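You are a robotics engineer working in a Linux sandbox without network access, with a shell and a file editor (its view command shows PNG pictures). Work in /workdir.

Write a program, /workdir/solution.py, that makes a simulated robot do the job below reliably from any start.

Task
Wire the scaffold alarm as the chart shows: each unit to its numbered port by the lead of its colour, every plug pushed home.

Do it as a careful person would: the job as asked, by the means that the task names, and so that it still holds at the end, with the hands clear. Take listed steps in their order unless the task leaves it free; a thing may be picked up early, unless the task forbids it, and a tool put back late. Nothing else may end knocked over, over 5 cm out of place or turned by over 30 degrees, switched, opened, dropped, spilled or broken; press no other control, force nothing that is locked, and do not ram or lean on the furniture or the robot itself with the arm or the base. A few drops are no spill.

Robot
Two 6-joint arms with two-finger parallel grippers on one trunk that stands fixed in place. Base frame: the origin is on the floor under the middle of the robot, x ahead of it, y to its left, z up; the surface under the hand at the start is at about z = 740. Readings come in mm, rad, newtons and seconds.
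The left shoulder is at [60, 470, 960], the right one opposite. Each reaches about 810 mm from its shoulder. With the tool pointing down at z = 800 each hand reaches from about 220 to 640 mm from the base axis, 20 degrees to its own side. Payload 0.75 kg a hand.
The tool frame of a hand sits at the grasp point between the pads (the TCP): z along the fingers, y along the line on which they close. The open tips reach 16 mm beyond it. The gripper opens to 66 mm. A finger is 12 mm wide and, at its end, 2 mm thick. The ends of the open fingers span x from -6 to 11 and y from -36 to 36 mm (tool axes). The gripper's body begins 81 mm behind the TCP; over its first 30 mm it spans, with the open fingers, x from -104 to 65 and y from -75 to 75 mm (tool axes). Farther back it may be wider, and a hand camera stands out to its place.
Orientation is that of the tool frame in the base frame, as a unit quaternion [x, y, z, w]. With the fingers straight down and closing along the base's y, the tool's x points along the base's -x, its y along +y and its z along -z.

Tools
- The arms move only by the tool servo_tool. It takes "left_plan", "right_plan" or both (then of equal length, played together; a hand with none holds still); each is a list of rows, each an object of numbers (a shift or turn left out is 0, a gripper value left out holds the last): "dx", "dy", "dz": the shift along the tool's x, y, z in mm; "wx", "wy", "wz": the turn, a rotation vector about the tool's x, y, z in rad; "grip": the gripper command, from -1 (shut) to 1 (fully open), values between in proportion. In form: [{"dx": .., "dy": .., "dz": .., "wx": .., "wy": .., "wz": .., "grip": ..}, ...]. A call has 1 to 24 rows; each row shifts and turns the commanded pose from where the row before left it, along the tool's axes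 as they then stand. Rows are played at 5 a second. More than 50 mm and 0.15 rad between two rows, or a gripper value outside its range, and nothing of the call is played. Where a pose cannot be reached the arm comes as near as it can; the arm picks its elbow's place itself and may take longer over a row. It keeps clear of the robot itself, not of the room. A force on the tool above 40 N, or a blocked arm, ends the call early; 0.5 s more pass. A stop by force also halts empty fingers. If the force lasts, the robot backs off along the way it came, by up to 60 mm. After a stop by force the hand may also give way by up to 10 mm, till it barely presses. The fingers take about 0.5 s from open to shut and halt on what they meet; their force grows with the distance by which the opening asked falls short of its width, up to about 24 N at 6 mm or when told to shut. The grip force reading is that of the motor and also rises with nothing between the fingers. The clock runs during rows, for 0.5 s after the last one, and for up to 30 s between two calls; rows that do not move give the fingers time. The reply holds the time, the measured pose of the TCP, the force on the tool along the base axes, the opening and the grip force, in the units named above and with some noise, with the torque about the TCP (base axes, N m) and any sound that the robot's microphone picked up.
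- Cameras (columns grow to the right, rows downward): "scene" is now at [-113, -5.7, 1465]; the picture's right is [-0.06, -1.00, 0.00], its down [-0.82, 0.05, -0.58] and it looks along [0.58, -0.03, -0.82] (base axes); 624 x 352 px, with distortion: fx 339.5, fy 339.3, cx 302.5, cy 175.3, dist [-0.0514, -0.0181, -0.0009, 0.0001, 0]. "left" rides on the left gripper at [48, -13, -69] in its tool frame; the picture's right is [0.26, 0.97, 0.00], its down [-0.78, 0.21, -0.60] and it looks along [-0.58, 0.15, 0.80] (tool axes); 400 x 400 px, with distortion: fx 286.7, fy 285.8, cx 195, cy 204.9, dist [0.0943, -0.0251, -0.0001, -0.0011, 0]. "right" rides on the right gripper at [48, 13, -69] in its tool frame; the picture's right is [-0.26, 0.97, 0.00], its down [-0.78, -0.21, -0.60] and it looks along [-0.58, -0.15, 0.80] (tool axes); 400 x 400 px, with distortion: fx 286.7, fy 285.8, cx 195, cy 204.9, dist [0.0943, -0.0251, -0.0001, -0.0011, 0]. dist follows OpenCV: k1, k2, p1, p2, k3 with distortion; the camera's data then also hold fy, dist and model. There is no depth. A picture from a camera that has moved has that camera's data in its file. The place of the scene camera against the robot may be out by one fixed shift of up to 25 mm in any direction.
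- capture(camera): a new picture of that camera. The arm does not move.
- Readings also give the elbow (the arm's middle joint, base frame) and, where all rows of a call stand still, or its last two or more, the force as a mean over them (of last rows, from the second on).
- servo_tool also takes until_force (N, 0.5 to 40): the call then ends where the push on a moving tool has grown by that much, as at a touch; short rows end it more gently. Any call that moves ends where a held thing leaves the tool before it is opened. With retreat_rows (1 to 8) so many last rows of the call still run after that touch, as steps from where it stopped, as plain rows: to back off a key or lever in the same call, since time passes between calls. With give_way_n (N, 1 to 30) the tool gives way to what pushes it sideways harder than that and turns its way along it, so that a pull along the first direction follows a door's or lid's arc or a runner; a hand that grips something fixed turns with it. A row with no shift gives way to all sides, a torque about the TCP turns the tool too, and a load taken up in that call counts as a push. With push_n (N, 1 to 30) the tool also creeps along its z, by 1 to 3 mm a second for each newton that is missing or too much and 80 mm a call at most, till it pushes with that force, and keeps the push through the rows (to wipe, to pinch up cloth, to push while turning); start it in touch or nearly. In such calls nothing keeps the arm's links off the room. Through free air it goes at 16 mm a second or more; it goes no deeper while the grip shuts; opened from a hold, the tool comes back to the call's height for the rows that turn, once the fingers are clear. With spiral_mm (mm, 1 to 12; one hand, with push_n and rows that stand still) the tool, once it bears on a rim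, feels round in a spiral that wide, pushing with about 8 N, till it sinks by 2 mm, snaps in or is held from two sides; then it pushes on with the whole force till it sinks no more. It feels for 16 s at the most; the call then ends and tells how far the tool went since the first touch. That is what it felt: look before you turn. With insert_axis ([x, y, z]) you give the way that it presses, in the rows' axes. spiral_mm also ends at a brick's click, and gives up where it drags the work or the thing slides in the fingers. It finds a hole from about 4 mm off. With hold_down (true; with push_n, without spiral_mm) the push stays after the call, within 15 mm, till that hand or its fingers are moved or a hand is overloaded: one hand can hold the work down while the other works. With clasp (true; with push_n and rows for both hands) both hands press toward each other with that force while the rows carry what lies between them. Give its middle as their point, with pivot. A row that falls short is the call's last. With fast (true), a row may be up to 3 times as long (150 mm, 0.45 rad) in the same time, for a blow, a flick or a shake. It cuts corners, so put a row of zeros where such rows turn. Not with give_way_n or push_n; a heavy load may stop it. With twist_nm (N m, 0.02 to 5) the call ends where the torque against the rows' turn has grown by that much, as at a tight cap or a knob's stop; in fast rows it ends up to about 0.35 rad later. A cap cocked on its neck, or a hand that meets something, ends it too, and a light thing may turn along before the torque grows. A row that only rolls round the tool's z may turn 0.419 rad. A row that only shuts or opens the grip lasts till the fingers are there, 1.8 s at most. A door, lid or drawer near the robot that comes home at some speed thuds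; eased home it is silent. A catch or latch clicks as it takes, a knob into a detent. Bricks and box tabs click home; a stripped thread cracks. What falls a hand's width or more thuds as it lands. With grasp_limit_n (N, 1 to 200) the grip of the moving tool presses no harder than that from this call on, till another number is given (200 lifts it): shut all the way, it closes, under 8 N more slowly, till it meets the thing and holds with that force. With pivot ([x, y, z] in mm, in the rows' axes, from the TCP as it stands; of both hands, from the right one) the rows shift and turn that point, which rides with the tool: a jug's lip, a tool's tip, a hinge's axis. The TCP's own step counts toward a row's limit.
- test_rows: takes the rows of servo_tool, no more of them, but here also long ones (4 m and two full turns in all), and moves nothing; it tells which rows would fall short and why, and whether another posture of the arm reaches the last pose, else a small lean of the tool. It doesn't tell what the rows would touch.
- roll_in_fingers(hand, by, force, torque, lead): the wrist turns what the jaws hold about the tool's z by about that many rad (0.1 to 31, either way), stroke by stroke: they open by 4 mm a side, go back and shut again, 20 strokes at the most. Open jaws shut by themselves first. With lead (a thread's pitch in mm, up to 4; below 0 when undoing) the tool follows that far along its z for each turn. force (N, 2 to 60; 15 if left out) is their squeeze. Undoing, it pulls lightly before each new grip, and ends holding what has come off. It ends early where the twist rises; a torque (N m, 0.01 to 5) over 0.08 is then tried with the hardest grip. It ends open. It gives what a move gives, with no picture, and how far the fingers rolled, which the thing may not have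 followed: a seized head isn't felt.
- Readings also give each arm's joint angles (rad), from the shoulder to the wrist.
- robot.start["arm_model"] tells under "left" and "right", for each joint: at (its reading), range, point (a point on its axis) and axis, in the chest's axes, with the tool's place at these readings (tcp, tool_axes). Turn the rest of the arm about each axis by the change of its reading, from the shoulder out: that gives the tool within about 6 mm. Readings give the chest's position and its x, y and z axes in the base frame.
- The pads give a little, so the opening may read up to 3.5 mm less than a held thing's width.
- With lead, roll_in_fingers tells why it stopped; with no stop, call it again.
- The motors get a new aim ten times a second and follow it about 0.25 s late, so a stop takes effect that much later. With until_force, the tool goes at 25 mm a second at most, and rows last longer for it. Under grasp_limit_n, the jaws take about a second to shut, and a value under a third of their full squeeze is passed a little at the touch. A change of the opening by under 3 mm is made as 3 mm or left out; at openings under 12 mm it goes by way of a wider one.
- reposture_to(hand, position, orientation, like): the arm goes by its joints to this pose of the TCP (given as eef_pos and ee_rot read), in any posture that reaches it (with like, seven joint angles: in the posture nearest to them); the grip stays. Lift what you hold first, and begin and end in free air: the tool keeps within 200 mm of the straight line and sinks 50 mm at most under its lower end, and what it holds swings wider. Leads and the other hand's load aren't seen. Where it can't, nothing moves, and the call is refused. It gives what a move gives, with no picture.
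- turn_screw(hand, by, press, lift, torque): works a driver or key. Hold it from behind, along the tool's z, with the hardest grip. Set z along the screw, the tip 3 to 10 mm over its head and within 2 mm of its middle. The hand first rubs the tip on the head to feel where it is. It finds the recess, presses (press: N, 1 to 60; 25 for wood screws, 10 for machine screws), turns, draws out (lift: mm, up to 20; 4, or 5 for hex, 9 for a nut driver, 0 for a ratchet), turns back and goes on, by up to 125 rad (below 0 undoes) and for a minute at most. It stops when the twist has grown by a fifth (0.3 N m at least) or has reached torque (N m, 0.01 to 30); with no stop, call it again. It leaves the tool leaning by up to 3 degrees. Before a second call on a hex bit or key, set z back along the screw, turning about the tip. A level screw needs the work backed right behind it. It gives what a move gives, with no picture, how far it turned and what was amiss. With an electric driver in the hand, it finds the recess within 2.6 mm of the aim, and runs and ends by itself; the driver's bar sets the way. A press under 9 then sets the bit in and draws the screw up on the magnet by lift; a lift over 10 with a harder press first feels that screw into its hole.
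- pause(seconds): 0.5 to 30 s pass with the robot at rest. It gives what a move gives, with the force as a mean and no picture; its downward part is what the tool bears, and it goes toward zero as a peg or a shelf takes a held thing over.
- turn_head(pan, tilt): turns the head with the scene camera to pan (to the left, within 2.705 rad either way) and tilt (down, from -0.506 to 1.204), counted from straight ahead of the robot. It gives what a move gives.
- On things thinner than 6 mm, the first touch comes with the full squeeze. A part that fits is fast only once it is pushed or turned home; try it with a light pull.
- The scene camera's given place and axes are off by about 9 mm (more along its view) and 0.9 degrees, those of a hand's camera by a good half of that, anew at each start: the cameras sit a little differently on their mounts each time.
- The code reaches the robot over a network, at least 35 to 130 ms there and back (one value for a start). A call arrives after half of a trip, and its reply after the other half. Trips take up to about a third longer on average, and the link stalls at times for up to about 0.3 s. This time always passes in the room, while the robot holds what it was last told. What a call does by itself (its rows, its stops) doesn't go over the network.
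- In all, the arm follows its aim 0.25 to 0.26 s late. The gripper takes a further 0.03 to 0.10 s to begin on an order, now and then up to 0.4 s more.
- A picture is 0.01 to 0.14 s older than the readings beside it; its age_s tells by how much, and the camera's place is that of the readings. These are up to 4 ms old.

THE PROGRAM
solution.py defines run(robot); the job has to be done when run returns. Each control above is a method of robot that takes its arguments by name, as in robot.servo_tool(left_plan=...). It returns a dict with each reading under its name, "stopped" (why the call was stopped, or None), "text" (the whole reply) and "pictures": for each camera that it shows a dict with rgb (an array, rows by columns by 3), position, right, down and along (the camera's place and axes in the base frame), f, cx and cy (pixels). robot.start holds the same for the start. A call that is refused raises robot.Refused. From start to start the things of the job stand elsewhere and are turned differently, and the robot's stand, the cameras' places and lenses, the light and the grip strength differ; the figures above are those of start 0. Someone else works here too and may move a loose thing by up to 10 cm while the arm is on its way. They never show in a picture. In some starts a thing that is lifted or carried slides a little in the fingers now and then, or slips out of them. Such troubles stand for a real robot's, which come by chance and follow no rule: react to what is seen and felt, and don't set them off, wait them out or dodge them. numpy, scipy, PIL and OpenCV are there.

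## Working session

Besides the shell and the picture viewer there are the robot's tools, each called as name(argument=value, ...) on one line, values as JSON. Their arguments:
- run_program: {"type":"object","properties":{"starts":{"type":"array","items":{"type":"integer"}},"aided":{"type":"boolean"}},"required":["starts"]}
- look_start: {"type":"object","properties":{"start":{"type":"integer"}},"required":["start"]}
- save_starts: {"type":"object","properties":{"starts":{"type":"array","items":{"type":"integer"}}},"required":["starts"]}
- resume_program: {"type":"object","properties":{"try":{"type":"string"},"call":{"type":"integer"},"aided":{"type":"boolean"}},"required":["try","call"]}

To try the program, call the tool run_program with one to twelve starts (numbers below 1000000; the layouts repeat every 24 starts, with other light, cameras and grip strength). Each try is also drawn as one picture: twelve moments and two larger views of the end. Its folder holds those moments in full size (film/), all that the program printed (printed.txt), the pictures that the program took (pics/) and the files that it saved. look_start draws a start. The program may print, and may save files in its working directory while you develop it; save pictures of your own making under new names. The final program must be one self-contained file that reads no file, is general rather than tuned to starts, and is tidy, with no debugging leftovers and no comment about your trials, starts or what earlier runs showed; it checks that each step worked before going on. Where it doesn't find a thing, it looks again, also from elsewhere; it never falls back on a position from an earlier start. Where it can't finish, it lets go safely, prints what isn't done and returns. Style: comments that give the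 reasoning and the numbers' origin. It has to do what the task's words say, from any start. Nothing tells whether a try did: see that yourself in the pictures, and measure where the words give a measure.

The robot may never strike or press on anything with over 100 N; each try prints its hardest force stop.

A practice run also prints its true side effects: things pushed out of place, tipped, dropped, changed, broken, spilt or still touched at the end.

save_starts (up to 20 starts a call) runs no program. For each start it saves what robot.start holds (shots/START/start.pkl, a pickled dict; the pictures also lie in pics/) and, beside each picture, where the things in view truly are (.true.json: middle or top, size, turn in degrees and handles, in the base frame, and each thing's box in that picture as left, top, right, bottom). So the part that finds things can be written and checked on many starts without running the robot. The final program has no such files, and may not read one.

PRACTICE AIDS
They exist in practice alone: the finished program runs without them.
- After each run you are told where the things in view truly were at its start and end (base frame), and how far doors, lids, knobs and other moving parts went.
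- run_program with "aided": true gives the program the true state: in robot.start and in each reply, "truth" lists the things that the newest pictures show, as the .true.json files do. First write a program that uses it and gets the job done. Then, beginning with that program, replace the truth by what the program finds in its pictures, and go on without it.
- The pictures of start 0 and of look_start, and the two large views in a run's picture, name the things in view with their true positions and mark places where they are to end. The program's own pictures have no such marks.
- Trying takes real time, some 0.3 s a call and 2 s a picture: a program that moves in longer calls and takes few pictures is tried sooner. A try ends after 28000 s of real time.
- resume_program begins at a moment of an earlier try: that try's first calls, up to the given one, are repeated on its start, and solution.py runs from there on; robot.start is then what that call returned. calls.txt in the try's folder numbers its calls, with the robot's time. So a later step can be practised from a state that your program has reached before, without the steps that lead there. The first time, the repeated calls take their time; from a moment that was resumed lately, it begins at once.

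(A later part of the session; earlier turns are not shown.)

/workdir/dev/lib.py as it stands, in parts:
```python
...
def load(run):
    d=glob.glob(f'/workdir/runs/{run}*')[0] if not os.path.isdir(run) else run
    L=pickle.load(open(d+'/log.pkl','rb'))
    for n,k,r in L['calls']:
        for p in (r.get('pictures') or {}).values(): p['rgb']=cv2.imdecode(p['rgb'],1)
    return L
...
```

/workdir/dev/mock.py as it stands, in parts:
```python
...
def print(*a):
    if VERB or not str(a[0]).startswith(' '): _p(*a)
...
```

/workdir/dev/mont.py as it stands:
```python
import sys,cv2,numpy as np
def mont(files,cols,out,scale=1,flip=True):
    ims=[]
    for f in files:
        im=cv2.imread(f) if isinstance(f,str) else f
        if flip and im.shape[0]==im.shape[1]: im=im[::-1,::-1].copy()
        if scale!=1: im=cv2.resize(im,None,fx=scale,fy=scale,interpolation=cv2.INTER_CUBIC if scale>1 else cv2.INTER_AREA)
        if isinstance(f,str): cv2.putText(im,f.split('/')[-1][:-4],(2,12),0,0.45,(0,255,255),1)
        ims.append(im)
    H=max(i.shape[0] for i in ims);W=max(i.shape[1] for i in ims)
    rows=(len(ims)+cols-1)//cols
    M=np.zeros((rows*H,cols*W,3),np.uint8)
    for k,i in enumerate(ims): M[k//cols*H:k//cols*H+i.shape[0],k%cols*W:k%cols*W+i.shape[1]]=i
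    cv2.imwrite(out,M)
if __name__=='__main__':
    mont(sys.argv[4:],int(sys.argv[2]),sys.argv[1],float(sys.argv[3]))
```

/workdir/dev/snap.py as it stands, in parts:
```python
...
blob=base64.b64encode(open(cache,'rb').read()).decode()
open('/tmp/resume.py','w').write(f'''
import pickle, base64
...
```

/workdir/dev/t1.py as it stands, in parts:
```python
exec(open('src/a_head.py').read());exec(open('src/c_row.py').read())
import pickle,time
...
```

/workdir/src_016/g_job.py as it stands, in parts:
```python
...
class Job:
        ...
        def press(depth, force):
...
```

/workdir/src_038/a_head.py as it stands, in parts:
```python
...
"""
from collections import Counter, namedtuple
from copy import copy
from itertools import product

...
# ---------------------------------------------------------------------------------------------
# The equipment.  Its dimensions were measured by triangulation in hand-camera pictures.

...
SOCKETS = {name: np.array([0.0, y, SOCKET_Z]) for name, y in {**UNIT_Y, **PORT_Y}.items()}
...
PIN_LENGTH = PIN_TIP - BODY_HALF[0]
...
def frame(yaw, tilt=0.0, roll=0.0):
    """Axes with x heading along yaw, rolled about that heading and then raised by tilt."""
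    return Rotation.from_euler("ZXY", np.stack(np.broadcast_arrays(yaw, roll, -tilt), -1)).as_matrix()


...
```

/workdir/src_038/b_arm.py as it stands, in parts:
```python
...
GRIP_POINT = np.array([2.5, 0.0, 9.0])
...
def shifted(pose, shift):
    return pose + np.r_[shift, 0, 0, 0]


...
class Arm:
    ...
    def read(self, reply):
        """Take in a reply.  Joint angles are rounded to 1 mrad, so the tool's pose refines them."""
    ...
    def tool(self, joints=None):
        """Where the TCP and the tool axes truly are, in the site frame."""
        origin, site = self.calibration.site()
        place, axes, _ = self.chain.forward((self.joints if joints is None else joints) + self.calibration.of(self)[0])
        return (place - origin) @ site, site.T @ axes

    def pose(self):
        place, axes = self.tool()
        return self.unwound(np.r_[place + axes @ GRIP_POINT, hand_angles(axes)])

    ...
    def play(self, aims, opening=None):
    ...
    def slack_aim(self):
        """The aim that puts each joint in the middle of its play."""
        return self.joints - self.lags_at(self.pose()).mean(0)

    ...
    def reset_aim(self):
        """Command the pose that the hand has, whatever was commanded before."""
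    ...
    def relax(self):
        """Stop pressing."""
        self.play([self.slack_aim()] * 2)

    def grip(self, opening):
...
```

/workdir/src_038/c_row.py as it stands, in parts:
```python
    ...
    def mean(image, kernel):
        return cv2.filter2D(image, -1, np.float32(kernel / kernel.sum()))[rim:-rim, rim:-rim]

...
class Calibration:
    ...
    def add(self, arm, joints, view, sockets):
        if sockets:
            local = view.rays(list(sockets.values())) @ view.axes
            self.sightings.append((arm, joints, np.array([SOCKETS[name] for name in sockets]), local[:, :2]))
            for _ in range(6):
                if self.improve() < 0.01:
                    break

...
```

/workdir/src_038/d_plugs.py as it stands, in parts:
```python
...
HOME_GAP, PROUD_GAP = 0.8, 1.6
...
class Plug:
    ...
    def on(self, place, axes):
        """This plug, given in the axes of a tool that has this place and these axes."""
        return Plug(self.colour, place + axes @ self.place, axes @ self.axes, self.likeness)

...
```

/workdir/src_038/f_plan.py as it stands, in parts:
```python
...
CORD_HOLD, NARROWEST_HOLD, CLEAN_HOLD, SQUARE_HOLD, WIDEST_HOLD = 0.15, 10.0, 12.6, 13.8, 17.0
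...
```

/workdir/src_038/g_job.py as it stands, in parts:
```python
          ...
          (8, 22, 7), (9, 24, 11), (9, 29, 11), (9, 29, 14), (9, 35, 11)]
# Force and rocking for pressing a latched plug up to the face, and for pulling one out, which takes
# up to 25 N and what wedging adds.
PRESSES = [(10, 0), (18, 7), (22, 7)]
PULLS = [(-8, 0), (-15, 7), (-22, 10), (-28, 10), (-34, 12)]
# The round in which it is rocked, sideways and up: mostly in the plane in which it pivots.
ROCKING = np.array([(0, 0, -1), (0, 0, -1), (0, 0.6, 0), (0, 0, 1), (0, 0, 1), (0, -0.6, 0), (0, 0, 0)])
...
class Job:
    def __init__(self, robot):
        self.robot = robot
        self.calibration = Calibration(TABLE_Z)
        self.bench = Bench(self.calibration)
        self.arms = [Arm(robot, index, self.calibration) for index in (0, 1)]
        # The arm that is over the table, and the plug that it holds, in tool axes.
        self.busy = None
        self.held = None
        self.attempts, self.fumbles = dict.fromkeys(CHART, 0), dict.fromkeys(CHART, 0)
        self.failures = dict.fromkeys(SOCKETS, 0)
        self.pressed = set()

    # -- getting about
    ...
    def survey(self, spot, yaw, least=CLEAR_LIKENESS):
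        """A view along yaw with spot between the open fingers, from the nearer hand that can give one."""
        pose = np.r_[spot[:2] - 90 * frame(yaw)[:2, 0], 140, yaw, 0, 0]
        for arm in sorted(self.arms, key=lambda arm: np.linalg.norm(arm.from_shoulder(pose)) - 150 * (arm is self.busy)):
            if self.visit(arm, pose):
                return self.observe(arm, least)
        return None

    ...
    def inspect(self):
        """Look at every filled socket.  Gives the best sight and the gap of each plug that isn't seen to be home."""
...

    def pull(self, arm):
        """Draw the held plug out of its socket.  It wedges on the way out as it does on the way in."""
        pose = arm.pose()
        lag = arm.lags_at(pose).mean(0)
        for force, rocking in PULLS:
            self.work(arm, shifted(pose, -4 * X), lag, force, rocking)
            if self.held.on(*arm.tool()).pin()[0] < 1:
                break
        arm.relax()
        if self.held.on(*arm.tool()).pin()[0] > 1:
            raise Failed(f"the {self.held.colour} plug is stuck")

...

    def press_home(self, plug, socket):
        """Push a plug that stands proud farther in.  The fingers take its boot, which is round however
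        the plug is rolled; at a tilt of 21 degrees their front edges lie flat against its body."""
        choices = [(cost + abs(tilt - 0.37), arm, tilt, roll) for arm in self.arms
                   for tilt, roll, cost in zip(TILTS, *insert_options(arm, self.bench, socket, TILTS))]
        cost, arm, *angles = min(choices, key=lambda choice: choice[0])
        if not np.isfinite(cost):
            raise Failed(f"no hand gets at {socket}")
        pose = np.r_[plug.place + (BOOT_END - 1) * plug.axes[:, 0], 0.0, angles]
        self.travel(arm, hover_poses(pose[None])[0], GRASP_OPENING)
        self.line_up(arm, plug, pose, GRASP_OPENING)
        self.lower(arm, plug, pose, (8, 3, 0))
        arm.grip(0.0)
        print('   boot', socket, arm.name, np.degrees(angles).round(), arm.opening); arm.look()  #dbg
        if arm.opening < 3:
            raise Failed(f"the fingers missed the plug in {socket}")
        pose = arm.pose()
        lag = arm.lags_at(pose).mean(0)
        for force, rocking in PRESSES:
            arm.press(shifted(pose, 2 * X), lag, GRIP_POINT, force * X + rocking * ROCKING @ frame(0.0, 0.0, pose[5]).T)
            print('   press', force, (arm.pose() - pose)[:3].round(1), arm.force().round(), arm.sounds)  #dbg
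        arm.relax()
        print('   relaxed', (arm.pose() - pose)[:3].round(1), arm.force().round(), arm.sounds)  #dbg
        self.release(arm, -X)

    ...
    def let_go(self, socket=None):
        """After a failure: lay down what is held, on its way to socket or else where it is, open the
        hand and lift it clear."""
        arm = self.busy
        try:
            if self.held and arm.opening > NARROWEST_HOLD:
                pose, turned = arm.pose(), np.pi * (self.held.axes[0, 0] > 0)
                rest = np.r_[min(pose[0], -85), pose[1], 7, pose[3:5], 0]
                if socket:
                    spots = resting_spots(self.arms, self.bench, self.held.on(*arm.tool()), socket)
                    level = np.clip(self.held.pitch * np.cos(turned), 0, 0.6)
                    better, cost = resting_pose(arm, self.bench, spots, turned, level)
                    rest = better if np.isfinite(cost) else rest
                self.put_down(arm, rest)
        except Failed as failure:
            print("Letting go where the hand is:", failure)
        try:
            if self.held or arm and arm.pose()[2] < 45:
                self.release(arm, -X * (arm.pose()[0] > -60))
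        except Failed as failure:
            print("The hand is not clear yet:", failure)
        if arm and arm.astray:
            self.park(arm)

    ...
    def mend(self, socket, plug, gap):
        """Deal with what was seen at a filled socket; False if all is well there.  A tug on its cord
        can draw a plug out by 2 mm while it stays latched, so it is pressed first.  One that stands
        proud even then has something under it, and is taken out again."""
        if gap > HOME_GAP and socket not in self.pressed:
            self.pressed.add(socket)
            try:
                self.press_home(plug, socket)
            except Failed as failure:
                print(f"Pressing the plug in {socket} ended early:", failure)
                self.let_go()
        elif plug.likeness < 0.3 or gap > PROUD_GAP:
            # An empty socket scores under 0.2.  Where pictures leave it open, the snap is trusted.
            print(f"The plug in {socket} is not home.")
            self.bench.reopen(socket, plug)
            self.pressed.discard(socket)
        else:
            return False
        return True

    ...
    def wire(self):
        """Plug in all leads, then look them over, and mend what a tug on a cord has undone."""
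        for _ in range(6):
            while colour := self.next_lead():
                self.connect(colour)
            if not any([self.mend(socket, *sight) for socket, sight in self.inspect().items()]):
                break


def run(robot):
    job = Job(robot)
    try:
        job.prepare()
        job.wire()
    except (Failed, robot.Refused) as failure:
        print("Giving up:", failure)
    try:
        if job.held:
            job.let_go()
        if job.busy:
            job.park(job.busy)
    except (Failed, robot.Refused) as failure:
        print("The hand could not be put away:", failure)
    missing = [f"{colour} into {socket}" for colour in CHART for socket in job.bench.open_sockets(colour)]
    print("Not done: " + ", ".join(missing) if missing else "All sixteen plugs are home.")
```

```bash
cd /workdir && echo 2400 2401 2402 2405 2409 2410 2412 2413 2415 2417 2418 2421 | tr ' ' '\n' | OMP_NUM_THREADS=1 xargs -P2 -I{} python3 dev/t86.py runs/038_start{} {} 0 2>&1 | sort
```

```text
2400 [647, 650, 653, 655, 657, 659] BAT:0.2 SIR:-0.1 BEA:-0.1 KEY:-0.4 MOT:0.1 CAM:0.2 GAT:-0.0 LAM:-0.1 p1:-0.2 p2:-0.2 p3:0.2 p4:0.0 p5:0.6 p6:-0.3 p7:0.0 p8:0.4
2401 [687, 689, 691, 694, 696, 698, 700, 702, 705, 707, 709] BAT:0.4 SIR:-0.4 BEA:-0.4 KEY:-0.2 MOT:0.4 CAM:0.2 GAT:-0.1 LAM:0.2 p1:-0.3 p2:0.1 p3:1.1 p4:0.1 p5:-0.3 p6:0.3 p7:-0.2 p8:0.3
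2402 [549, 552, 554, 557, 559, 561] BAT:-0.9 SIR:0.4 BEA:-0.2 KEY:-0.2 MOT:0.0 CAM:-0.0 GAT:-0.3 LAM:-0.1 p1:0.2 p2:0.2 p3:0.0 p4:-0.0 p5:-0.2 p6:-0.1 p7:-0.2 p8:0.2
2405 [584, 587, 589, 591, 594, 596] BAT:-0.8 SIR:0.4 BEA:0.0 KEY:-0.6 MOT:-0.2 CAM:0.1 GAT:-0.2 LAM:-1.4 p1:-0.7 p2:0.4 p3:-0.1 p4:0.1 p5:0.4 p6:0.1 p7:-0.0 p8:0.4
2409 [587, 590, 592, 595, 597, 599] BAT:0.2 SIR:-0.2 BEA:-0.1 KEY:-0.5 MOT:-0.3 CAM:0.3 GAT:-0.0 LAM:-0.3 p1:0.3 p2:0.0 p3:0.1 p4:-0.1 p5:0.1 p6:-0.2 p7:0.4 p8:0.3
2410 [683, 685, 688, 690, 692] BAT:-0.4 SIR:0.1 BEA:-0.2 KEY:-0.5 MOT:0.1 CAM:-0.3 GAT:-0.0 LAM:0.0 p1:0.1 p2:-0.1 p3:0.3 p4:-0.0 p5:0.0 p6:-0.2 p7:0.1 p8:0.1
2412 [747, 749, 751, 754, 756] BAT:-0.8 SIR:-0.1 BEA:0.3 KEY:-0.1 MOT:0.2 CAM:-0.0 GAT:-0.1 LAM:-0.9 p1:0.2 p2:-0.3 p3:0.4 p4:-0.2 p5:0.1 p6:-0.2 p7:0.1 p8:0.1
2413 [563, 565, 567, 570, 572, 574] BAT:-0.7 SIR:0.3 BEA:0.2 KEY:-0.2 MOT:0.1 CAM:-0.0 GAT:-0.4 LAM:0.2 p1:-0.2 p2:0.2 p3:0.0 p4:0.2 p5:-0.2 p6:-0.1 p7:0.5 p8:0.1
2415 [600, 602, 605, 607, 609] BAT:0.1 SIR:-0.4 BEA:-0.2 KEY:0.2 MOT:0.0 CAM:-0.1 GAT:-0.3 LAM:0.1 p1:0.1 p2:0.1 p3:0.2 p4:-0.0 p5:-0.2 p6:0.1 p7:-0.0 p8:-0.1
2417 [617, 619, 621, 624, 626, 628, 630, 633, 635] BAT:-0.5 SIR:0.0 BEA:-0.2 KEY:0.0 MOT:0.2 CAM:-0.3 GAT:-0.4 LAM:0.1 p1:-0.1 p2:0.7 p3:-0.0 p4:-0.2 p5:-0.0 p6:0.2 p7:0.1 p8:0.3
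2418 [577, 579, 581, 584, 586] BAT:-0.3 SIR:-0.3 BEA:0.0 KEY:-0.2 MOT:-0.1 CAM:-0.1 GAT:-0.0 LAM:-0.2 p1:0.2 p2:0.4 p3:0.1 p4:0.2 p5:-0.0 p6:-0.1 p7:0.2 p8:-0.1
2421 [669, 671, 673, 675, 678, 680] BAT:-0.6 SIR:-0.3 BEA:-0.6 KEY:0.0 MOT:-0.1 CAM:0.2 GAT:0.8 LAM:-0.5 p1:0.2 p2:-0.2 p3:-0.2 p4:-0.2 p5:0.4 p6:-0.2 p7:0.6 p8:-0.0
```

```bash
cd /workdir && cat src/f_plan.py
```

```text
# ---------------------------------------------------------------------------------------------
# Choosing poses

# The fingers' opening on the way, when coming down over a plug or a cord (4 or 6 mm to spare on
# each side) and when letting go.
WAY_OPENING, GRASP_OPENING, CORD_OPENING, RELEASE_OPENING = 36.0, 21.0, 16.0, 20.0
# The opening reads 0.5 to 3 mm on a cord, up to 8 on a plug's boot, 11.7 to 12.2 on its body, and up to
# 16 across its corners or with a cord caught beside it.  These limits lie between.
CORD_HOLD, NARROWEST_HOLD, CLEAN_HOLD, SQUARE_HOLD, WIDEST_HOLD = 0.15, 10.0, 12.6, 13.8, 17.0
# A plug stays level, so the hand has one tilt from the table to the socket.  Under 12 degrees the
# fingers lean against the row, over 40 the camera meets the table.
TILTS = np.radians([12, 16, 20, 24, 28, 32, 36, 40])
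ROLLS = np.radians([0, -8, 8, -16, 16, -24, 24, -32, 32, -40, 40])
# The hand may be turned against a plug by this much: closing squares the plug up.
SKEWS = np.radians([0, -14, 14, -27, 27])


def grasp_opening(skew):
    """Across a skewed plug the fingers' own width takes up room."""
    return GRASP_OPENING + 22 * abs(np.sin(skew))


def grasp_poses(places, yaws, tilts, rolls, opening=GRASP_OPENING, floor=0.0):
    """Poses with the fingers astride plugs at places, and their tips at the height of floor."""
    angles = np.column_stack(np.broadcast_arrays(yaws, tilts, rolls))
    tips = finger_points(opening)[:6] @ hand_axes(*angles.T).transpose(0, 2, 1)
    up = frame(angles[:, 0], 0.0, angles[:, 2])[:, :, 2]
    return np.column_stack([places - up * ((tips[..., 2].min(1) + places[..., 2] - floor) / up[:, 2])[:, None], angles])


def hover_poses(grasps):
    """Above and behind grasps, where the camera sees the plug well under the fingertips."""
    heading = frame(grasps[:, 3])[:, :, 0]
    return grasps + np.column_stack([52 * Z - 18 * heading, np.zeros((len(grasps), 3))])


def grasp_costs(arm, bench, poses, opening=GRASP_OPENING):
    """What speaks against each of these poses for taking a plug."""
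    costs = arm.effort(poses) + 0.3 * arm.effort(hover_poses(poses)) + ((poses[:, 4] - 0.4) / 0.6) ** 2
    able = np.isfinite(costs)
    costs[able] += bench.crowding(poses[able], opening)
    # Near the row, the way down to the table leads past the seated plugs.
    for height in (15, 30):
        near = np.isfinite(costs) & (poses[:, 0] > -90) & (poses[:, 2] < SOCKET_Z - 10)
        costs[near] += np.where(bench.clearance(shifted(poses[near], height * Z), opening) < 3, np.inf, 0)
    return costs


def grasps_of(arm, bench, plug, turned, tilt):
    """The costs and poses for taking a plug, turned by 0 or pi against the hand, so that it is level
    when the hand has this tilt.  A rolled or skewed hand gets past the row, the robot's plate and
    the wrist's stop, but holds less surely."""
    floor, own_roll = (plug.place[2] - BODY_HALF[2], plug.roll) if plug.hangs() else (0.0, 0.0)
    found = []
    for skew in SKEWS[:1] if plug.hangs() else SKEWS:
        rolls, opening = ROLLS[:5] if skew else ROLLS, grasp_opening(skew)
        # Under a hanging plug there is no table that would stop the lower finger of a rolled hand.
        poses = grasp_poses(plug.place, plug.yaw + turned + skew, tilt + perch(plug) * np.cos(turned), rolls + own_roll,
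                            0.0 if plug.hangs() else opening, floor)
        costs = grasp_costs(arm, bench, poses, opening) + (rolls / 0.3) ** 2 + (skew / 0.36) ** 2
        found += [(cost, pose) for cost, pose in zip(costs, poses) if np.isfinite(cost)]
    return found


def descent_axes(plug, pose):
    """Axes whose z a hand comes down along: straight down to the table, but in the fingers' own plane
    round a hanging plug."""
    return frame(pose[3], 0.0, pose[5] * plug.hangs())


def perch(plug):
    """The pitch of a plug that rests on cords, less what the fingers will press out of it."""
    return 0.7 * plug.pitch * (plug.place[2] > 9)


def landing(arm, bench, view, plug, grasp, liked):
    """How far along a lying plug the fingertips should come down, and how wide open, so that they
    meet no other lead at the height of its top.  Beyond the body's ends they can be nearly shut."""
    heading, opening = frame(plug.yaw)[:, 0], grasp_opening(grasp[3] - plug.yaw)
    axes, others = hand_axes(*grasp[3:]), clutter(view, plug)
    choices = []
    for along, narrower in grid(np.arange(-39, 22, 3), [0, 4, 9]):
        pose = shifted(grasp, along * heading)
        tips = finger_points(opening - narrower)[:6] @ axes.T + pose[:3]
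        beyond = np.abs((tips - plug.place) @ heading).min() > BODY_HALF[0] + 2
        if (beyond or narrower < 9) and np.isfinite(grasp_costs(arm, bench, pose[None], opening)[0]):
            tips[:, 2] = plug.place[2] + BODY_HALF[2]
            cost = 3 * sample(others, view.pixels(tips)).max() + (abs(along - liked) + narrower) / 30
            choices.append((cost, along, opening - narrower))
    return min(choices, default=(0, 0, opening))[1:]


def insert_options(arm, bench, socket, tilts, place=GRIP_POINT):
    """For each tilt, the best roll about the plug's axis for pushing it into socket, and its cost.
    The plug's middle is at this place in tool axes."""
    tilt, roll = grid(tilts, np.radians(np.arange(-48, 49, 6))).T
    grips = SOCKETS[socket] - X * BODY_HALF[0] - hand_axes(0.0, tilt, roll) @ (place - GRIP_POINT)
    home = np.column_stack([grips, 0 * tilt, tilt, roll])
    # Under a push, the commanded pose lies some 25 mm beyond the true one.
    costs = np.max([arm.effort(shifted(home, X * along)) for along in (-35, 0, 12)], axis=0) + (roll / 0.9) ** 2
    able = np.isfinite(costs)
    costs[able] += bench.crowding(home[able], RELEASE_OPENING)
    costs = costs.reshape(len(tilts), -1)
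    return roll[costs.argmin(1)], costs.min(1)


def socket_cost(arms, bench, socket):
    """How hard a socket is for the arm that it suits best; 4 stands for out of reach."""
    return min(4.0, *(insert_options(arm, bench, socket, TILTS[::2])[1].min() for arm in arms))


def hindrance(arms, bench, socket):
    """How much harder a plug in this socket would make the open ones beside it."""
    beside = [other for other in PORT_Y.keys() - bench.seated if 0 < abs(PORT_Y[other] - SOCKETS[socket][1]) < 40]
    before = sum(socket_cost(arms, bench, other) for other in beside)
    bench.seated.add(socket)
    after = sum(socket_cost(arms, bench, other) for other in beside)
    bench.seated.remove(socket)
    return after - before


def resting_spots(arms, bench, plug, socket):
    """Places and yaws in which to lay a plug down on its way to socket, and the cost of each: that
    of going on from there, and of how far its cord has to be dragged and bent."""
    x, y, yaws = grid([-85, -125, -165], SOCKETS[socket][1] + np.arange(-240, 241, 40), np.radians(np.arange(-90, 91, 30))).T
    places = np.column_stack([x, y, np.full(len(x), BODY_HALF[2])])
    costs = np.full(len(x), np.inf)
    for arm in arms:
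        for tilt, cost in zip(TILTS, insert_options(arm, bench, socket, TILTS)[1]):
            if np.isfinite(cost):
                costs = np.minimum(costs, cost + grasp_costs(arm, bench, grasp_poses(places, yaws, tilt, 0.0)))
    # Nearer the row, the cords of finished leads lie thicker.
    costs += np.linalg.norm(places - plug.place, axis=1) / 300 + np.abs(wrap(yaws - plug.yaw)) / 4 + x / 250 + 1
    # The stiff cord stands out 100 mm behind, and mustn't shove other leads over the table's edge.
    costs += np.maximum(TABLE_EDGE + 55 - (x - 100 * np.cos(yaws)), 0) / 25
    for other in sum(bench.loose.values(), []):
        if other is not plug:
            costs[np.linalg.norm(places - other.place, axis=1) < 55] += 2
    for end in bench.seated.intersection(CHART[plug.colour]):
        costs[np.linalg.norm(places - SOCKETS[end], axis=1) > TETHER - 20] = np.inf
    return places, yaws, costs


def resting_pose(arm, bench, spots, turned, tilt):
    """The best pose, and its cost, for laying down on one of the spots a plug that this arm holds
    with this tilt, and turned by this angle against the hand."""
    places, yaws, costs = spots
    poses = grasp_poses(places, yaws + turned, tilt, 0.0)
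    costs = costs + grasp_costs(arm, bench, poses)
    return poses[costs.argmin()], costs.min()


# A way to deal with a plug: which arm takes it in which pose, and where it lays it down again, if at all.
Option = namedtuple("Option", "cost arm grasp rest", defaults=(None,))


def options_for(arms, bench, plug, socket):
    """Ways to get a plug to socket.  Laying it down in between is only thought of where there is no
    good way in one grasp; then the hand may also take it from its pin's end."""
    options = []
    for arm in arms:
        for tilt, more in zip(TILTS, insert_options(arm, bench, socket, TILTS)[1]):
            if np.isfinite(more):
                options += [Option(cost + more, arm, pose) for cost, pose in grasps_of(arm, bench, plug, 0.0, tilt)]
    if all(option.cost > 3.5 for option in options):
        spots = resting_spots(arms, bench, plug, socket)
        for arm, turned, tilt in product(arms, (0.0, np.pi), (0.0, *TILTS[::2])):
            grasps = grasps_of(arm, bench, plug, turned, tilt)
            rest, more = resting_pose(arm, bench, spots, turned, tilt) if grasps else (None, np.inf)
            if np.isfinite(more):
                options += [Option(cost + more + 1.5, arm, pose, rest) for cost, pose in grasps]
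    return options


def way_to_drag(arm, bench, piece, spot):
    """The best way to take a piece of cord and to draw it into the open, so that it pulls its plug away
    from spot: by 130 mm, or by twice that if the plug hangs over the table's edge.  The nearer to the
    plug, the less slack has to be taken up."""
    turned, tilts, rolls = grid([0, np.pi], [0, *TILTS[::2]], ROLLS[:9]).T
    grasps = grasp_poses(piece.place, piece.yaw + turned, tilts, rolls, CORD_OPENING, max(piece.place[2] - 9, 0))
    # Tilted or rolled fingertips may close above a cord that lies flat.
    leaning = (5 * tilts + (rolls / 0.15) ** 2) * (piece.place[2] < 5) + (rolls / 0.6) ** 2
    costs = grasp_costs(arm, bench, grasps, CORD_OPENING) + leaning + np.linalg.norm(piece.place - spot) / 30
    grasp = arm.unwound(grasps[costs.argmin()])
    changes = grid(np.array([-80, -115, -150]) - piece.place[0], np.arange(-240, 241, 30), [0], [0], [0], [0])
    places = piece.place + changes[:, :3]
    gains = np.linalg.norm(places - spot, axis=1) - np.linalg.norm(piece.place - spot)
    more = np.abs(gains - (130 if spot[0] > TABLE_EDGE else 260)) / 30 + np.linalg.norm(changes, axis=1) / 200
    # The stiff cord keeps the heading that it is held in, so it is swung about its seated plug.  Drawn
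    # away from that it would pull it out, and bent towards it it would spring back.
    for end in map(cord_end, bench.seated.intersection(CHART[piece.colour])):
        changes[:, 3] = spin(Z, piece.place - end, places - end)
        nearer = np.linalg.norm(piece.place - end) - np.linalg.norm(places - end, axis=1)
        more += np.where(nearer < -10, np.inf, np.maximum(nearer, 0) / 60)
    ends = grasp + changes
    more += grasp_costs(arm, bench, ends, CORD_OPENING)
    # Neither the table's end nor the wrist's stop may be in the way.
    more[(np.abs(places[:, 1]) > TABLE_HALF - 200) | (np.abs(arm.unwound(ends) - ends)[:, 3] > 1)] = np.inf
    return Option(costs.min() + more.min(), arm, grasp, ends[more.argmin()])


def way_to(arm, bench, goal, height, opening):
    """Poses that lead to goal at about this height, clear of things and within the arm's reach; None
    if there are none.  Ways that go higher, that turn farther from the row, that tilt the hand less
    meanwhile or that go lower, down to 45 mm, are tried in the order of their extra effort."""
    start, goal = arm.pose(), arm.unwound(goal)
    ends = np.array([start, goal])
    # Where the ends are tight, or the passage over them, the rest of the way may be as tight.
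    passage = max(min(bench.clearance(shifted(ends, height * Z), opening).min() for height in (15, 30)), 2.0)
    room = min(8.0, bench.clearance(ends, opening).min(), passage) - 1
    ways = grid([rise for rise in (0, 15, 35, 70, 120, -25, -50) if height + rise >= 45], [0, 55, 80, 110], [0, 0.2, 0.4])
    for rise, back, upright in ways[np.argsort(np.abs(ways) @ [1.0, 0.4, 120.0] + 100 * (ways[:, 0] < 0))]:
        raised = np.maximum(ends, [-np.inf, -np.inf, height + rise, -np.inf, -np.inf, -np.inf])
        drawn = raised - [0, 0, 0, 0, upright, 0]
        if back:
            drawn[:, 0] = np.minimum(drawn[:, 0], -back)
        poses, last = [], start
        for pose in (raised[0], drawn[0], drawn[1], raised[1]):
            if min(np.abs((pose - other) * [1, 1, 1, 100, 100, 100]).max() for other in (last, goal)) > 3:
                poses.append(pose)
                last = pose
        route = arm.route(poses + [goal], 20.0)
        smooth = np.abs(np.diff(arm.joints_for(route), axis=0)).max() < 0.6
        if smooth and arm.strain(route).max() < 1.2 and bench.clearance(route, opening).min() > room:
            return poses + [goal]
    return None
```

```bash
cd /workdir && ls runs/038_start2412/pics | grep png | sed 's/_left.png/L/;s/_right.png/R/' | tr '\n' ' '; echo; grep -v "servo_tool\|capture\|test_rows" runs/038_start2412/calls.txt; python3 dev/mont.py m1.png 8 0.55 $(ls runs/038_start2412/pics/*_left.png | sed -n 13,68p)
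```

```text
000L 000R 000_scene.png 005_scene.png 007R 010R 012R 015R 017R 020R 022R 025R 028R 031R 034R 038L 041L 043L 046L 048L 051L 053L 056L 059L 062L 065L 071R 084R 101R 104R 116R 126R 136R 153R 166R 184R 186R 206R 224L 236L 253L 255L 267L 285R 297R 313R 315R 327R 345L 356L 372L 374L 387L 404R 414R 431R 433R 446R 465L 469L 480L 497L 515L 525L 542L 563L 565L 567L 580L 596L 598L 600L 604L 606L 608L 628L 638L 662L 664L 676L 692L 694L 696L 699L 701L 703L 705L 707L 709L 711L 714R 716R 747L 749L 751L 754R 756R 
3 7.3 s turn_head
569 972.9 s reposture_to
571 976.3 s reposture_to
```

View /workdir/m1.png

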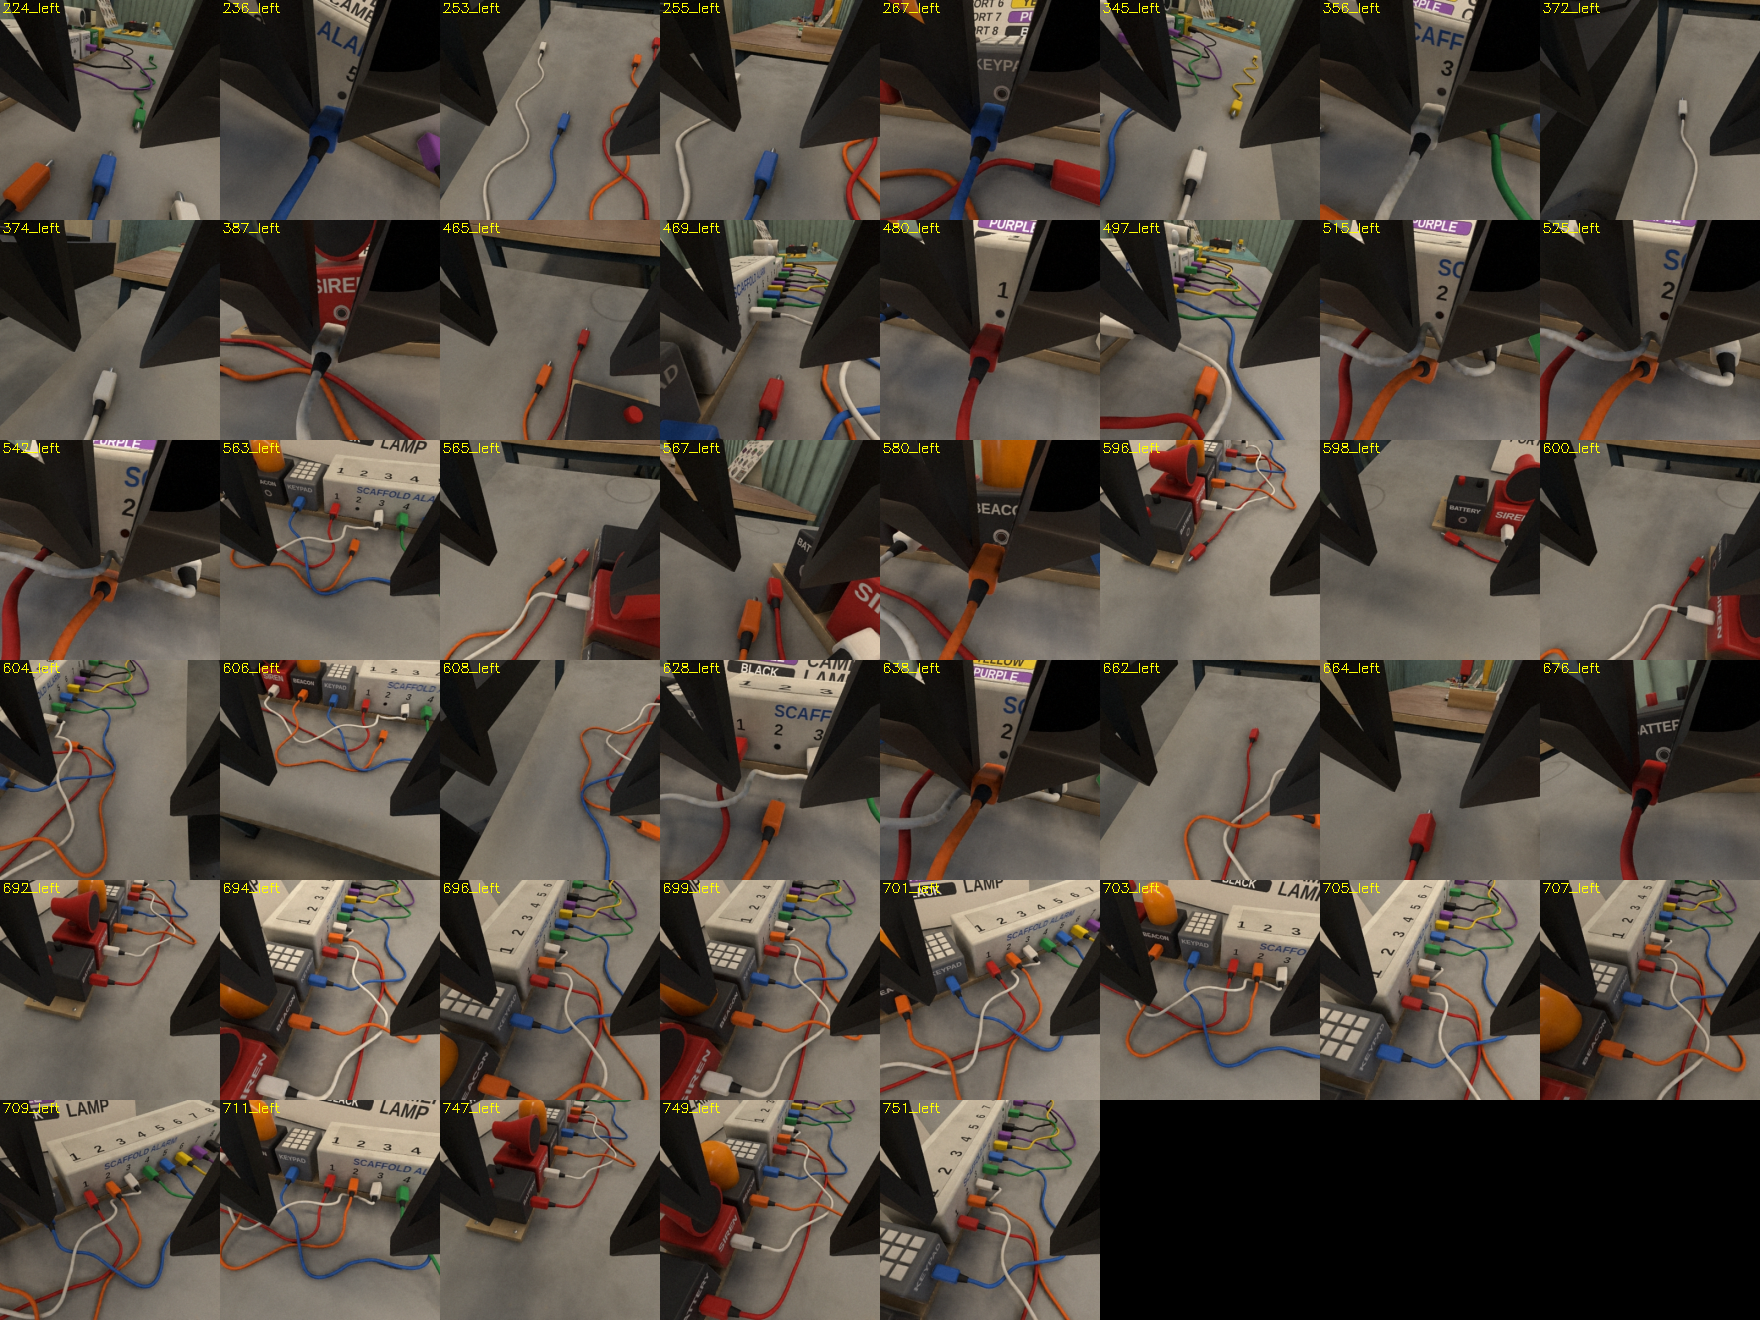

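```bash
cd /workdir && python3 - <<'E'
import re
def sub(f,a,b):
    s=open(f).read();assert s.count(a)==1,(f,a,s.count(a));open(f,'w').write(s.replace(a,b))
sub('src/a_head.py','from collections import Counter, namedtuple\n','from collections import Counter, namedtuple\nfrom contextlib import suppress\n')
sub('src/b_arm.py','''        """Stop pressing."""
        self.play([self.slack_aim()] * 2)
''','''        """Stop pressing.  The arm follows late, so the force may yet pass the robot's limit; that stop eases it too."""
        with suppress(Hindered):
            self.play([self.slack_aim()] * 2)
''')
sub('src/g_job.py','''        """After a failure: lay down what is held, on its way to socket or else where it is, open the
        hand and lift it clear."""
        arm = self.busy
        try:
            if self.held and arm.opening > NARROWEST_HOLD:
''','''        """After a failure: lay down what is held, on its way to socket or else where it is, open the
        hand and lift it clear.  A plug that is in a socket is left there."""
        arm = self.busy
        try:
            if self.held and arm.opening > NARROWEST_HOLD and not self.plugged(arm):
''')
sub('src/g_job.py','''    def pull(self, arm):
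''','''    def plugged(self, arm):
        """Whether the held plug's pin is in a socket."""
        pin = self.held.on(*arm.tool()).pin()
        return pin[0] > 1 and any(np.linalg.norm(pin - socket) < PIN_LENGTH + 5 for socket in SOCKETS.values())

    def pull(self, arm):
''')
sub('src/g_job.py','''            if self.held.on(*arm.tool()).pin()[0] < 1:
                break
        arm.relax()
        if self.held.on(*arm.tool()).pin()[0] > 1:
''','''            if not self.plugged(arm):
                break
        arm.relax()
        if self.plugged(arm):
''')
E
cat > /tmp/resume.py <<'E'

import pickle, base64
_S = pickle.loads(base64.b64decode("BLOB"))
def _prepare(job):
    job.calibration.values = _S['cal']
    for arm in job.arms:
        arm.read(_REAL[0]); arm.reset_aim(); arm.sounds = ''
    job.busy = job.arms[1]
    job.bench.seated |= set(SOCKETS); job.bench.tried |= set(SOCKETS)
Job.prepare = _prepare
_init, _REAL = Job.__init__, []
def _resumed(job, robot):
    _REAL.append(robot.start); robot.start = _S['start']; _init(job, robot)
Job.__init__ = _resumed
E
python3 - <<'E'
import pickle,base64,numpy as np
st=pickle.load(open('/workdir/shots/2401/start.pkl','rb'));st['pictures']={k:{**p,'rgb':np.zeros((2,2,3))} for k,p in st['pictures'].items()}
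b=base64.b64encode(pickle.dumps(dict(start=st,cal=pickle.load(open('/workdir/runs/038_start2401/cal.pkl','rb'))))).decode()
s=open('/tmp/resume.py').read().replace('BLOB',b);open('/workdir/dev/resume2401.py','w').write(s)
E
grep -h "press \|relaxed\|boot " runs/0{27,28,34,37}*/dbg.txt | head -60; cat build.sh
```

```text
[10]    boot BATTERY left [ 16. -30.] 5.0
[12]    press 10 [0.5 0.5 0.4] [-17.  -0.  -2.] 
[13]    press 18 [1.3 0.9 1.3] [-24.  -2.  -5.] 
[14]    press 22 [1.5 0.9 1.4] [-25.  -2.  -3.] 
[15]    relaxed [1.2 1.  1.3] [-5. -1. -2.] 
[24]    boot SIREN left [24. 36.] 5.0
[26]    press 10 [ 0.4 -0.2  0.5] [-22.   5.  -0.] 
[27]    press 18 [1.9 0.5 2. ] [-18.   0.  -0.] 
[28]    press 22 [2.  0.9 1.5] [-25.   3.  -1.] 
[29]    relaxed [1.6 0.9 1.5] [ 0. -1. -2.] 
[38]    boot port 4 left [24. -6.] 5.3
[40]    press 10 [0.3 0.3 0.8] [-8. -4. -1.] 
[41]    press 18 [1.8 1.8 1.2] [-20.   1.  -2.] 
[42]    press 22 [1.8 1.7 1. ] [-23.   0.  -2.] 
[43]    relaxed [1.3 1.  0.9] [ 6. -8. -2.] 
[571]    boot BEACON left [20.  6.] 5.5
[573]    press 10 [0.1 0.  0.2] [-17.   4.  -0.] 
[574]    press 18 [1.  0.4 1.2] [-26.   5.  -1.] 
[575]    press 22 [1.3 0.4 1.6] [-28.   5.  -1.] 
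[576]    relaxed [0.9 0.2 1.5] [ 4. -2.  0.] 
[603]    boot port 2 left [24.  0.] 5.2
[605]    press 10 [0.9 0.1 1.4] [-17.   7.  -2.] 
[606]    press 18 [ 1.3 -0.4  2.5] [-17.  -2.  -1.] 
[607]    press 22 [ 1.2 -0.3  3. ] [-28.   4.  -2.] 
[608]    relaxed [ 0.9 -0.8  2.8] [ 6. -6. -1.] 
[637]    boot port 4 left [36. -6.] 6.1
[639]    press 10 [-0.   0.3  0.5] [-16.   4.  -0.] 
[640]    press 18 [1.6 0.5 2. ] [-18.  -4.  -0.] 
[641]    press 22 [1.8 0.5 1.8] [-21.  -5.   1.] 
[642]    relaxed [ 1.3 -0.6  1.8] [ 2. -4.  0.] 
[973]    boot BEACON left [20. 30.] 6.1
[975]    press 10 [ 0.2 -0.1  0.3] [-21.   4.   1.] 
[976]    press 18 [ 2.  -0.   1.9] [-22.   3.   2.] 
[977]    press 22 [2.2 0.1 2.1] [-22.   1.  -1.] 
[978]    relaxed [1.8 0.2 2.2] [-4.  3. -2.] 
[612]    boot port 7 right [20.  0.] 5.5
[614]    press 10 [-0.1 -0.1  0.1] [-14.  -3.  -4.] 
[615]    press 18 [0.9 0.  1.1] [-25.  -4.  -5.] 
[616]    press 22 [0.8 0.2 1.5] [-29.  -3.  -3.] 
[617]    relaxed [0.8 0.3 1.5] [ 2.  2. -1.] 
[918]    boot MOTION right [20.  0.] 4.7
[920]    press 10 [ 0.  -0.2  0.8] [-16.  -5.  -2.] thudpop
[921]    press 18 [1.2 1.3 2.8] [-21.   0.  -1.] thudpop
[922]    press 22 [1.3 1.3 2.5] [-27.   0.  -2.] thudpop
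[923]    relaxed [1.  1.6 2.4] [5. 4. 0.] thudpop
[637]    boot CAMERA right [20. -6.] 5.4
[639]    press 10 [ 0.2 -0.   0.2] [-18.  -4.  -2.] 
[640]    press 18 [ 1.6 -0.2  1.8] [-24.  -2.   1.] 
[641]    press 22 [2.  0.2 1.6] [-19.   2.  -0.] 
[642]    relaxed [1.6 0.5 1.6] [1. 3. 2.] 
[651]    boot port 7 right [24.  0.] 5.2
[653]    press 10 [0.7 0.3 2.4] [-20. -10.  -1.] 
[654]    press 18 [ 1.2 -0.3  3.1] [-30. -13.  -2.] 
[655]    press 22 [ 1.6 -0.3  2.7] [-24.   2.   2.] 
[656]    relaxed [ 0.9 -0.5  3.2] [-12. -12.  -3.] 
[632]    boot GATE right [16. -6.] 5.1
[634]    press 10 [ 0.2 -0.   0.6] [-15.  -1.  -1.] 
[635]    press 18 [ 0.5 -0.2  0.9] [-26.  -2.  -3.] 
[636]    press 22 [ 0.6 -0.3  1.1] [-28.  -3.  -1.] 
[637]    relaxed [ 0.3 -0.5  1. ] [ 1. -1. -1.] 
#!/bin/bash
cd /workdir
if [ "$1" = dev ]; then cat src/*.py $2 dev/wrap.py > solution.py; else cat src/*.py | grep -v '#dbg$' > solution.py; fi
python3 -m py_compile solution.py && wc -l solution.py
```

```bash
cd /workdir && python3 - <<'E'
def sub(f,a,b):
    s=open(f).read();assert s.count(a)==1,(f,a,s.count(a));open(f,'w').write(s.replace(a,b))
f='src/g_job.py'
sub(f,'''# Force and rocking for pressing a latched plug up to the face, and for pulling one out, which takes
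# up to 25 N and what wedging adds.
PRESSES = [(10, 0), (18, 7), (22, 7)]
''','''# Force and rocking for pressing a latched plug up to the face, at a first and at a second go, and for
# pulling one out, which takes up to 25 N and what wedging adds.
PRESSES = [[(10, 0), (18, 7), (22, 7)], [(10, 0), (18, 7), (25, 9), (30, 9)]]
''')
sub(f,'''        self.pressed = set()
''','''        # How often the plug in each socket has been pressed, and the gaps that the last look still showed.
        self.pressed, self.gaps = Counter(), {}
''')
sub(f,'''    def press_home(self, plug, socket):
''','''    def press_home(self, plug, socket, presses):
''')
sub(f,'''        for force, rocking in PRESSES:
            arm.press(shifted(pose, 2 * X), lag, GRIP_POINT, force * X + rocking * ROCKING @ frame(0.0, 0.0, pose[5]).T)
            print('   press', force, (arm.pose() - pose)[:3].round(1), arm.force().round(), arm.sounds)  #dbg
''','''        # A stop at the robot's 40 N only means that the plug has had all the push it can get.
        with suppress(Hindered):
            for force, rocking in presses:
                arm.press(shifted(pose, 2 * X), lag, GRIP_POINT, force * X + rocking * ROCKING @ frame(0.0, 0.0, pose[5]).T)
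                print('   press', force, (arm.pose() - pose)[:3].round(1), arm.force().round(), arm.sounds)  #dbg
''')
sub(f,'''        can draw a plug out by 2 mm while it stays latched, so it is pressed first.  One that stands
        proud even then has something under it, and is taken out again."""
        if gap > HOME_GAP and socket not in self.pressed:
            self.pressed.add(socket)
            try:
                self.press_home(plug, socket)
''','''        can draw a plug out by 2 mm while it stays latched, so it is pressed first, and harder if that
        leaves a little.  One that stays far out has something under it, and is taken out again."""
        if gap > HOME_GAP and self.pressed[socket] < (1 if gap > PROUD_GAP else len(PRESSES)):
            self.pressed[socket] += 1
            try:
                self.press_home(plug, socket, PRESSES[self.pressed[socket] - 1])
''')
sub(f,'''            self.pressed.discard(socket)
''','''            del self.pressed[socket]
''')
sub(f,'''            if not any([self.mend(socket, *sight) for socket, sight in self.inspect().items()]):
                break
''','''            sights = self.inspect()
            self.gaps = {socket: gap for socket, (_, gap) in sights.items() if gap > HOME_GAP}
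            if not any([self.mend(socket, *sight) for socket, sight in sights.items()]):
                break
''')
sub(f,'''    print("Not done: "''','''    missing += [f"the last {gap:.1f} mm into {socket}" for socket, gap in job.gaps.items() if socket in job.bench.seated]
    print("Not done: "''')
E
sed -n '/def inspect/,/# -- handling/p' src/g_job.py; python3 - <<'E'
import pickle,glob,numpy as np
A=[a for f in glob.glob('/workdir/runs/038*/gaps.pkl') if '2401' not in f for a in pickle.load(open(f,'rb'))]
w=np.array([a[2] for a in A]);g=np.array([a[1] for a in A]);l=np.array([a[3] for a in A])
for lo,hi in [(-1,0.1),(0.1,0.2),(0.2,0.3),(0.3,0.4),(0.4,0.5),(0.5,1)]:
    m=(w>=lo)&(w<hi)&(l>0.48);print(lo,hi,m.sum(),g[m].mean().round(2) if m.any() else '',g[m].std().round(2) if m.any() else '')
A=pickle.load(open('/workdir/runs/038_start2401/gaps.pkl','rb'));print([(round(a[1],1),round(a[2],2)) for a in A if a[0]=='port 3'])
E
```

```text
    def inspect(self):
        """Look at every filled socket.  Gives the best sight and the gap of each plug that isn't seen to be home."""
        plugs, gaps = ({socket: [] for socket in self.bench.seated} for _ in range(2))
        side = self.busy.side if self.busy else 1
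        for socket in sorted(plugs, key=lambda socket: -side * SOCKETS[socket][1]):
            # Seen along the row, a gap at the face lies across the picture.
            inward = -np.copysign(np.pi / 2, SOCKETS[socket][1] + self.calibration.values[1])
            for yaw, ahead in ((inward, 0), (inward, 70), (inward / 2, 0), (0.0, 0)):
                view = self.survey(SOCKETS[socket] - 55 * X - ahead * frame(yaw)[:, 0], yaw) if socket in plugs else None
                for other, (plug, gap) in socket_gaps(view, self.bench.seated).items() if view else ():
                    print('   inspect', other, round(float(plug.likeness), 2), round(-plug.place[0] - BODY_HALF[0], 1), round(gap, 1))  #dbg
                    if other in plugs:
                        plugs[other].append(plug)
                        gaps[other] += [gap] if plug.likeness > FAINT_LIKENESS else []
                        # One picture is out by 0.4 mm, so the whole limit is only allowed for three.
                        if gaps[other] and np.median(gaps[other]) < HOME_GAP * min(0.3 + len(gaps[other]) / 4, 1):
                            del plugs[other]
        return {socket: (max(sights, key=lambda plug: plug.likeness), np.median(gaps[socket] or [0]))
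                for socket, sights in plugs.items() if sights}

    # -- handling
-1 0.1 0  
0.1 0.2 140 0.17 0.32
0.2 0.3 191 -0.14 0.35
0.3 0.4 14 -0.08 0.3
0.4 0.5 1 -0.04 0.0
0.5 1 4 0.16 0.53
[(np.float64(1.2), np.float64(0.17)), (np.float64(0.9), np.float64(0.22)), (np.float64(1.0), np.float64(0.25)), (np.float64(1.4), np.float64(0.2)), (np.float64(0.5), np.float64(0.59)), (np.float64(-0.7), np.float64(0.7))]
```

```bash
cd /workdir && python3 - <<'E'
def sub(f,a,b):
    s=open(f).read();assert s.count(a)==1,(f,a,s.count(a));open(f,'w').write(s.replace(a,b))
f='src/g_job.py'
sub(f,'''            # Seen along the row, a gap at the face lies across the picture.
''','''            # Seen along the row, a gap at the face lies across the picture.  From the front it is only
            # told to 1.5 mm, so that view is kept for a plug that is hidden otherwise.
''')
sub(f,'''                view = self.survey(SOCKETS[socket] - 55 * X - ahead * frame(yaw)[:, 0], yaw) if socket in plugs else None
''','''                wanted = socket in plugs and (yaw == inward or not gaps[socket])
                view = self.survey(SOCKETS[socket] - 55 * X - ahead * frame(yaw)[:, 0], yaw) if wanted else None
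''')
E
./build.sh dev dev/resume2401.py
```

```text
2257 solution.py
```

resume_program(try="038_start2401", call=572)

```text
start 2401: the program ran to its end; ended at 1156 s after 125 calls; force stops 2, the hardest at 40 N; side effects: none; picture: runs/042_start2401/film.png
truly, at the start (base frame, mm): red lead middle [428.0, 275.0, 743.0]; red plug middle [428.0, 456.0, 746.0], turned -44.0 degrees; red plug middle [427.0, 93.0, 746.0], turned -42.0 degrees; white lead middle [324.0, 248.0, 743.0]; white plug middle [314.0, 429.0, 746.0], turned -41.0 degrees; white plug middle [335.0, 66.0, 746.0], turned -45.0 degrees; orange lead middle [502.0, 241.0, 743.0]; orange plug middle [511.0, 423.0, 746.0], turned -48.0 degrees; orange plug middle [493.0, 60.0, 746.0], turned -48.0 degrees; blue lead middle [386.0, 303.0, 743.0]; blue plug middle [395.0, 484.0, 746.0], turned -47.0 degrees; blue plug middle [378.0, 121.0, 746.0], turned -49.0 degrees; green lead middle [393.0, -181.0, 743.0]; green plug middle [399.0, 1.0, 746.0], turned -47.0 degrees; green plug middle [387.0, -363.0, 746.0], turned -50.0 degrees; purple lead middle [521.0, -203.0, 743.0]
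truly, at the end (base frame, mm): red lead middle [466.0, 300.0, 757.0]; red plug middle [536.0, 435.0, 776.0], turned 92.0 degrees; red plug middle [537.0, 176.0, 776.0], turned -21.0 degrees; white lead middle [467.0, 233.0, 768.0]; white plug middle [537.0, 370.0, 776.0], turned 90.0 degrees; white plug middle [536.0, 104.0, 777.0], turned 26.0 degrees; orange lead middle [455.0, 220.0, 761.0]; orange plug middle [537.0, 305.0, 776.0], turned 90.0 degrees; orange plug middle [536.0, 140.0, 776.0], turned -143.0 degrees; blue lead middle [452.0, 132.0, 762.0]; blue plug middle [537.0, 240.0, 776.0], turned 89.0 degrees; blue plug middle [537.0, 32.0, 776.0], turned 90.0 degrees; green lead middle [452.0, -41.0, 762.0]; green plug middle [537.0, 68.0, 777.0], turned -98.0 degrees; green plug middle [536.0, -140.0, 776.0], turned 90.0 degrees; purple lead middle [456.0, -141.0, 759.0]
[125] All sixteen plugs are home.
[125] cpu 13 pics 36
```

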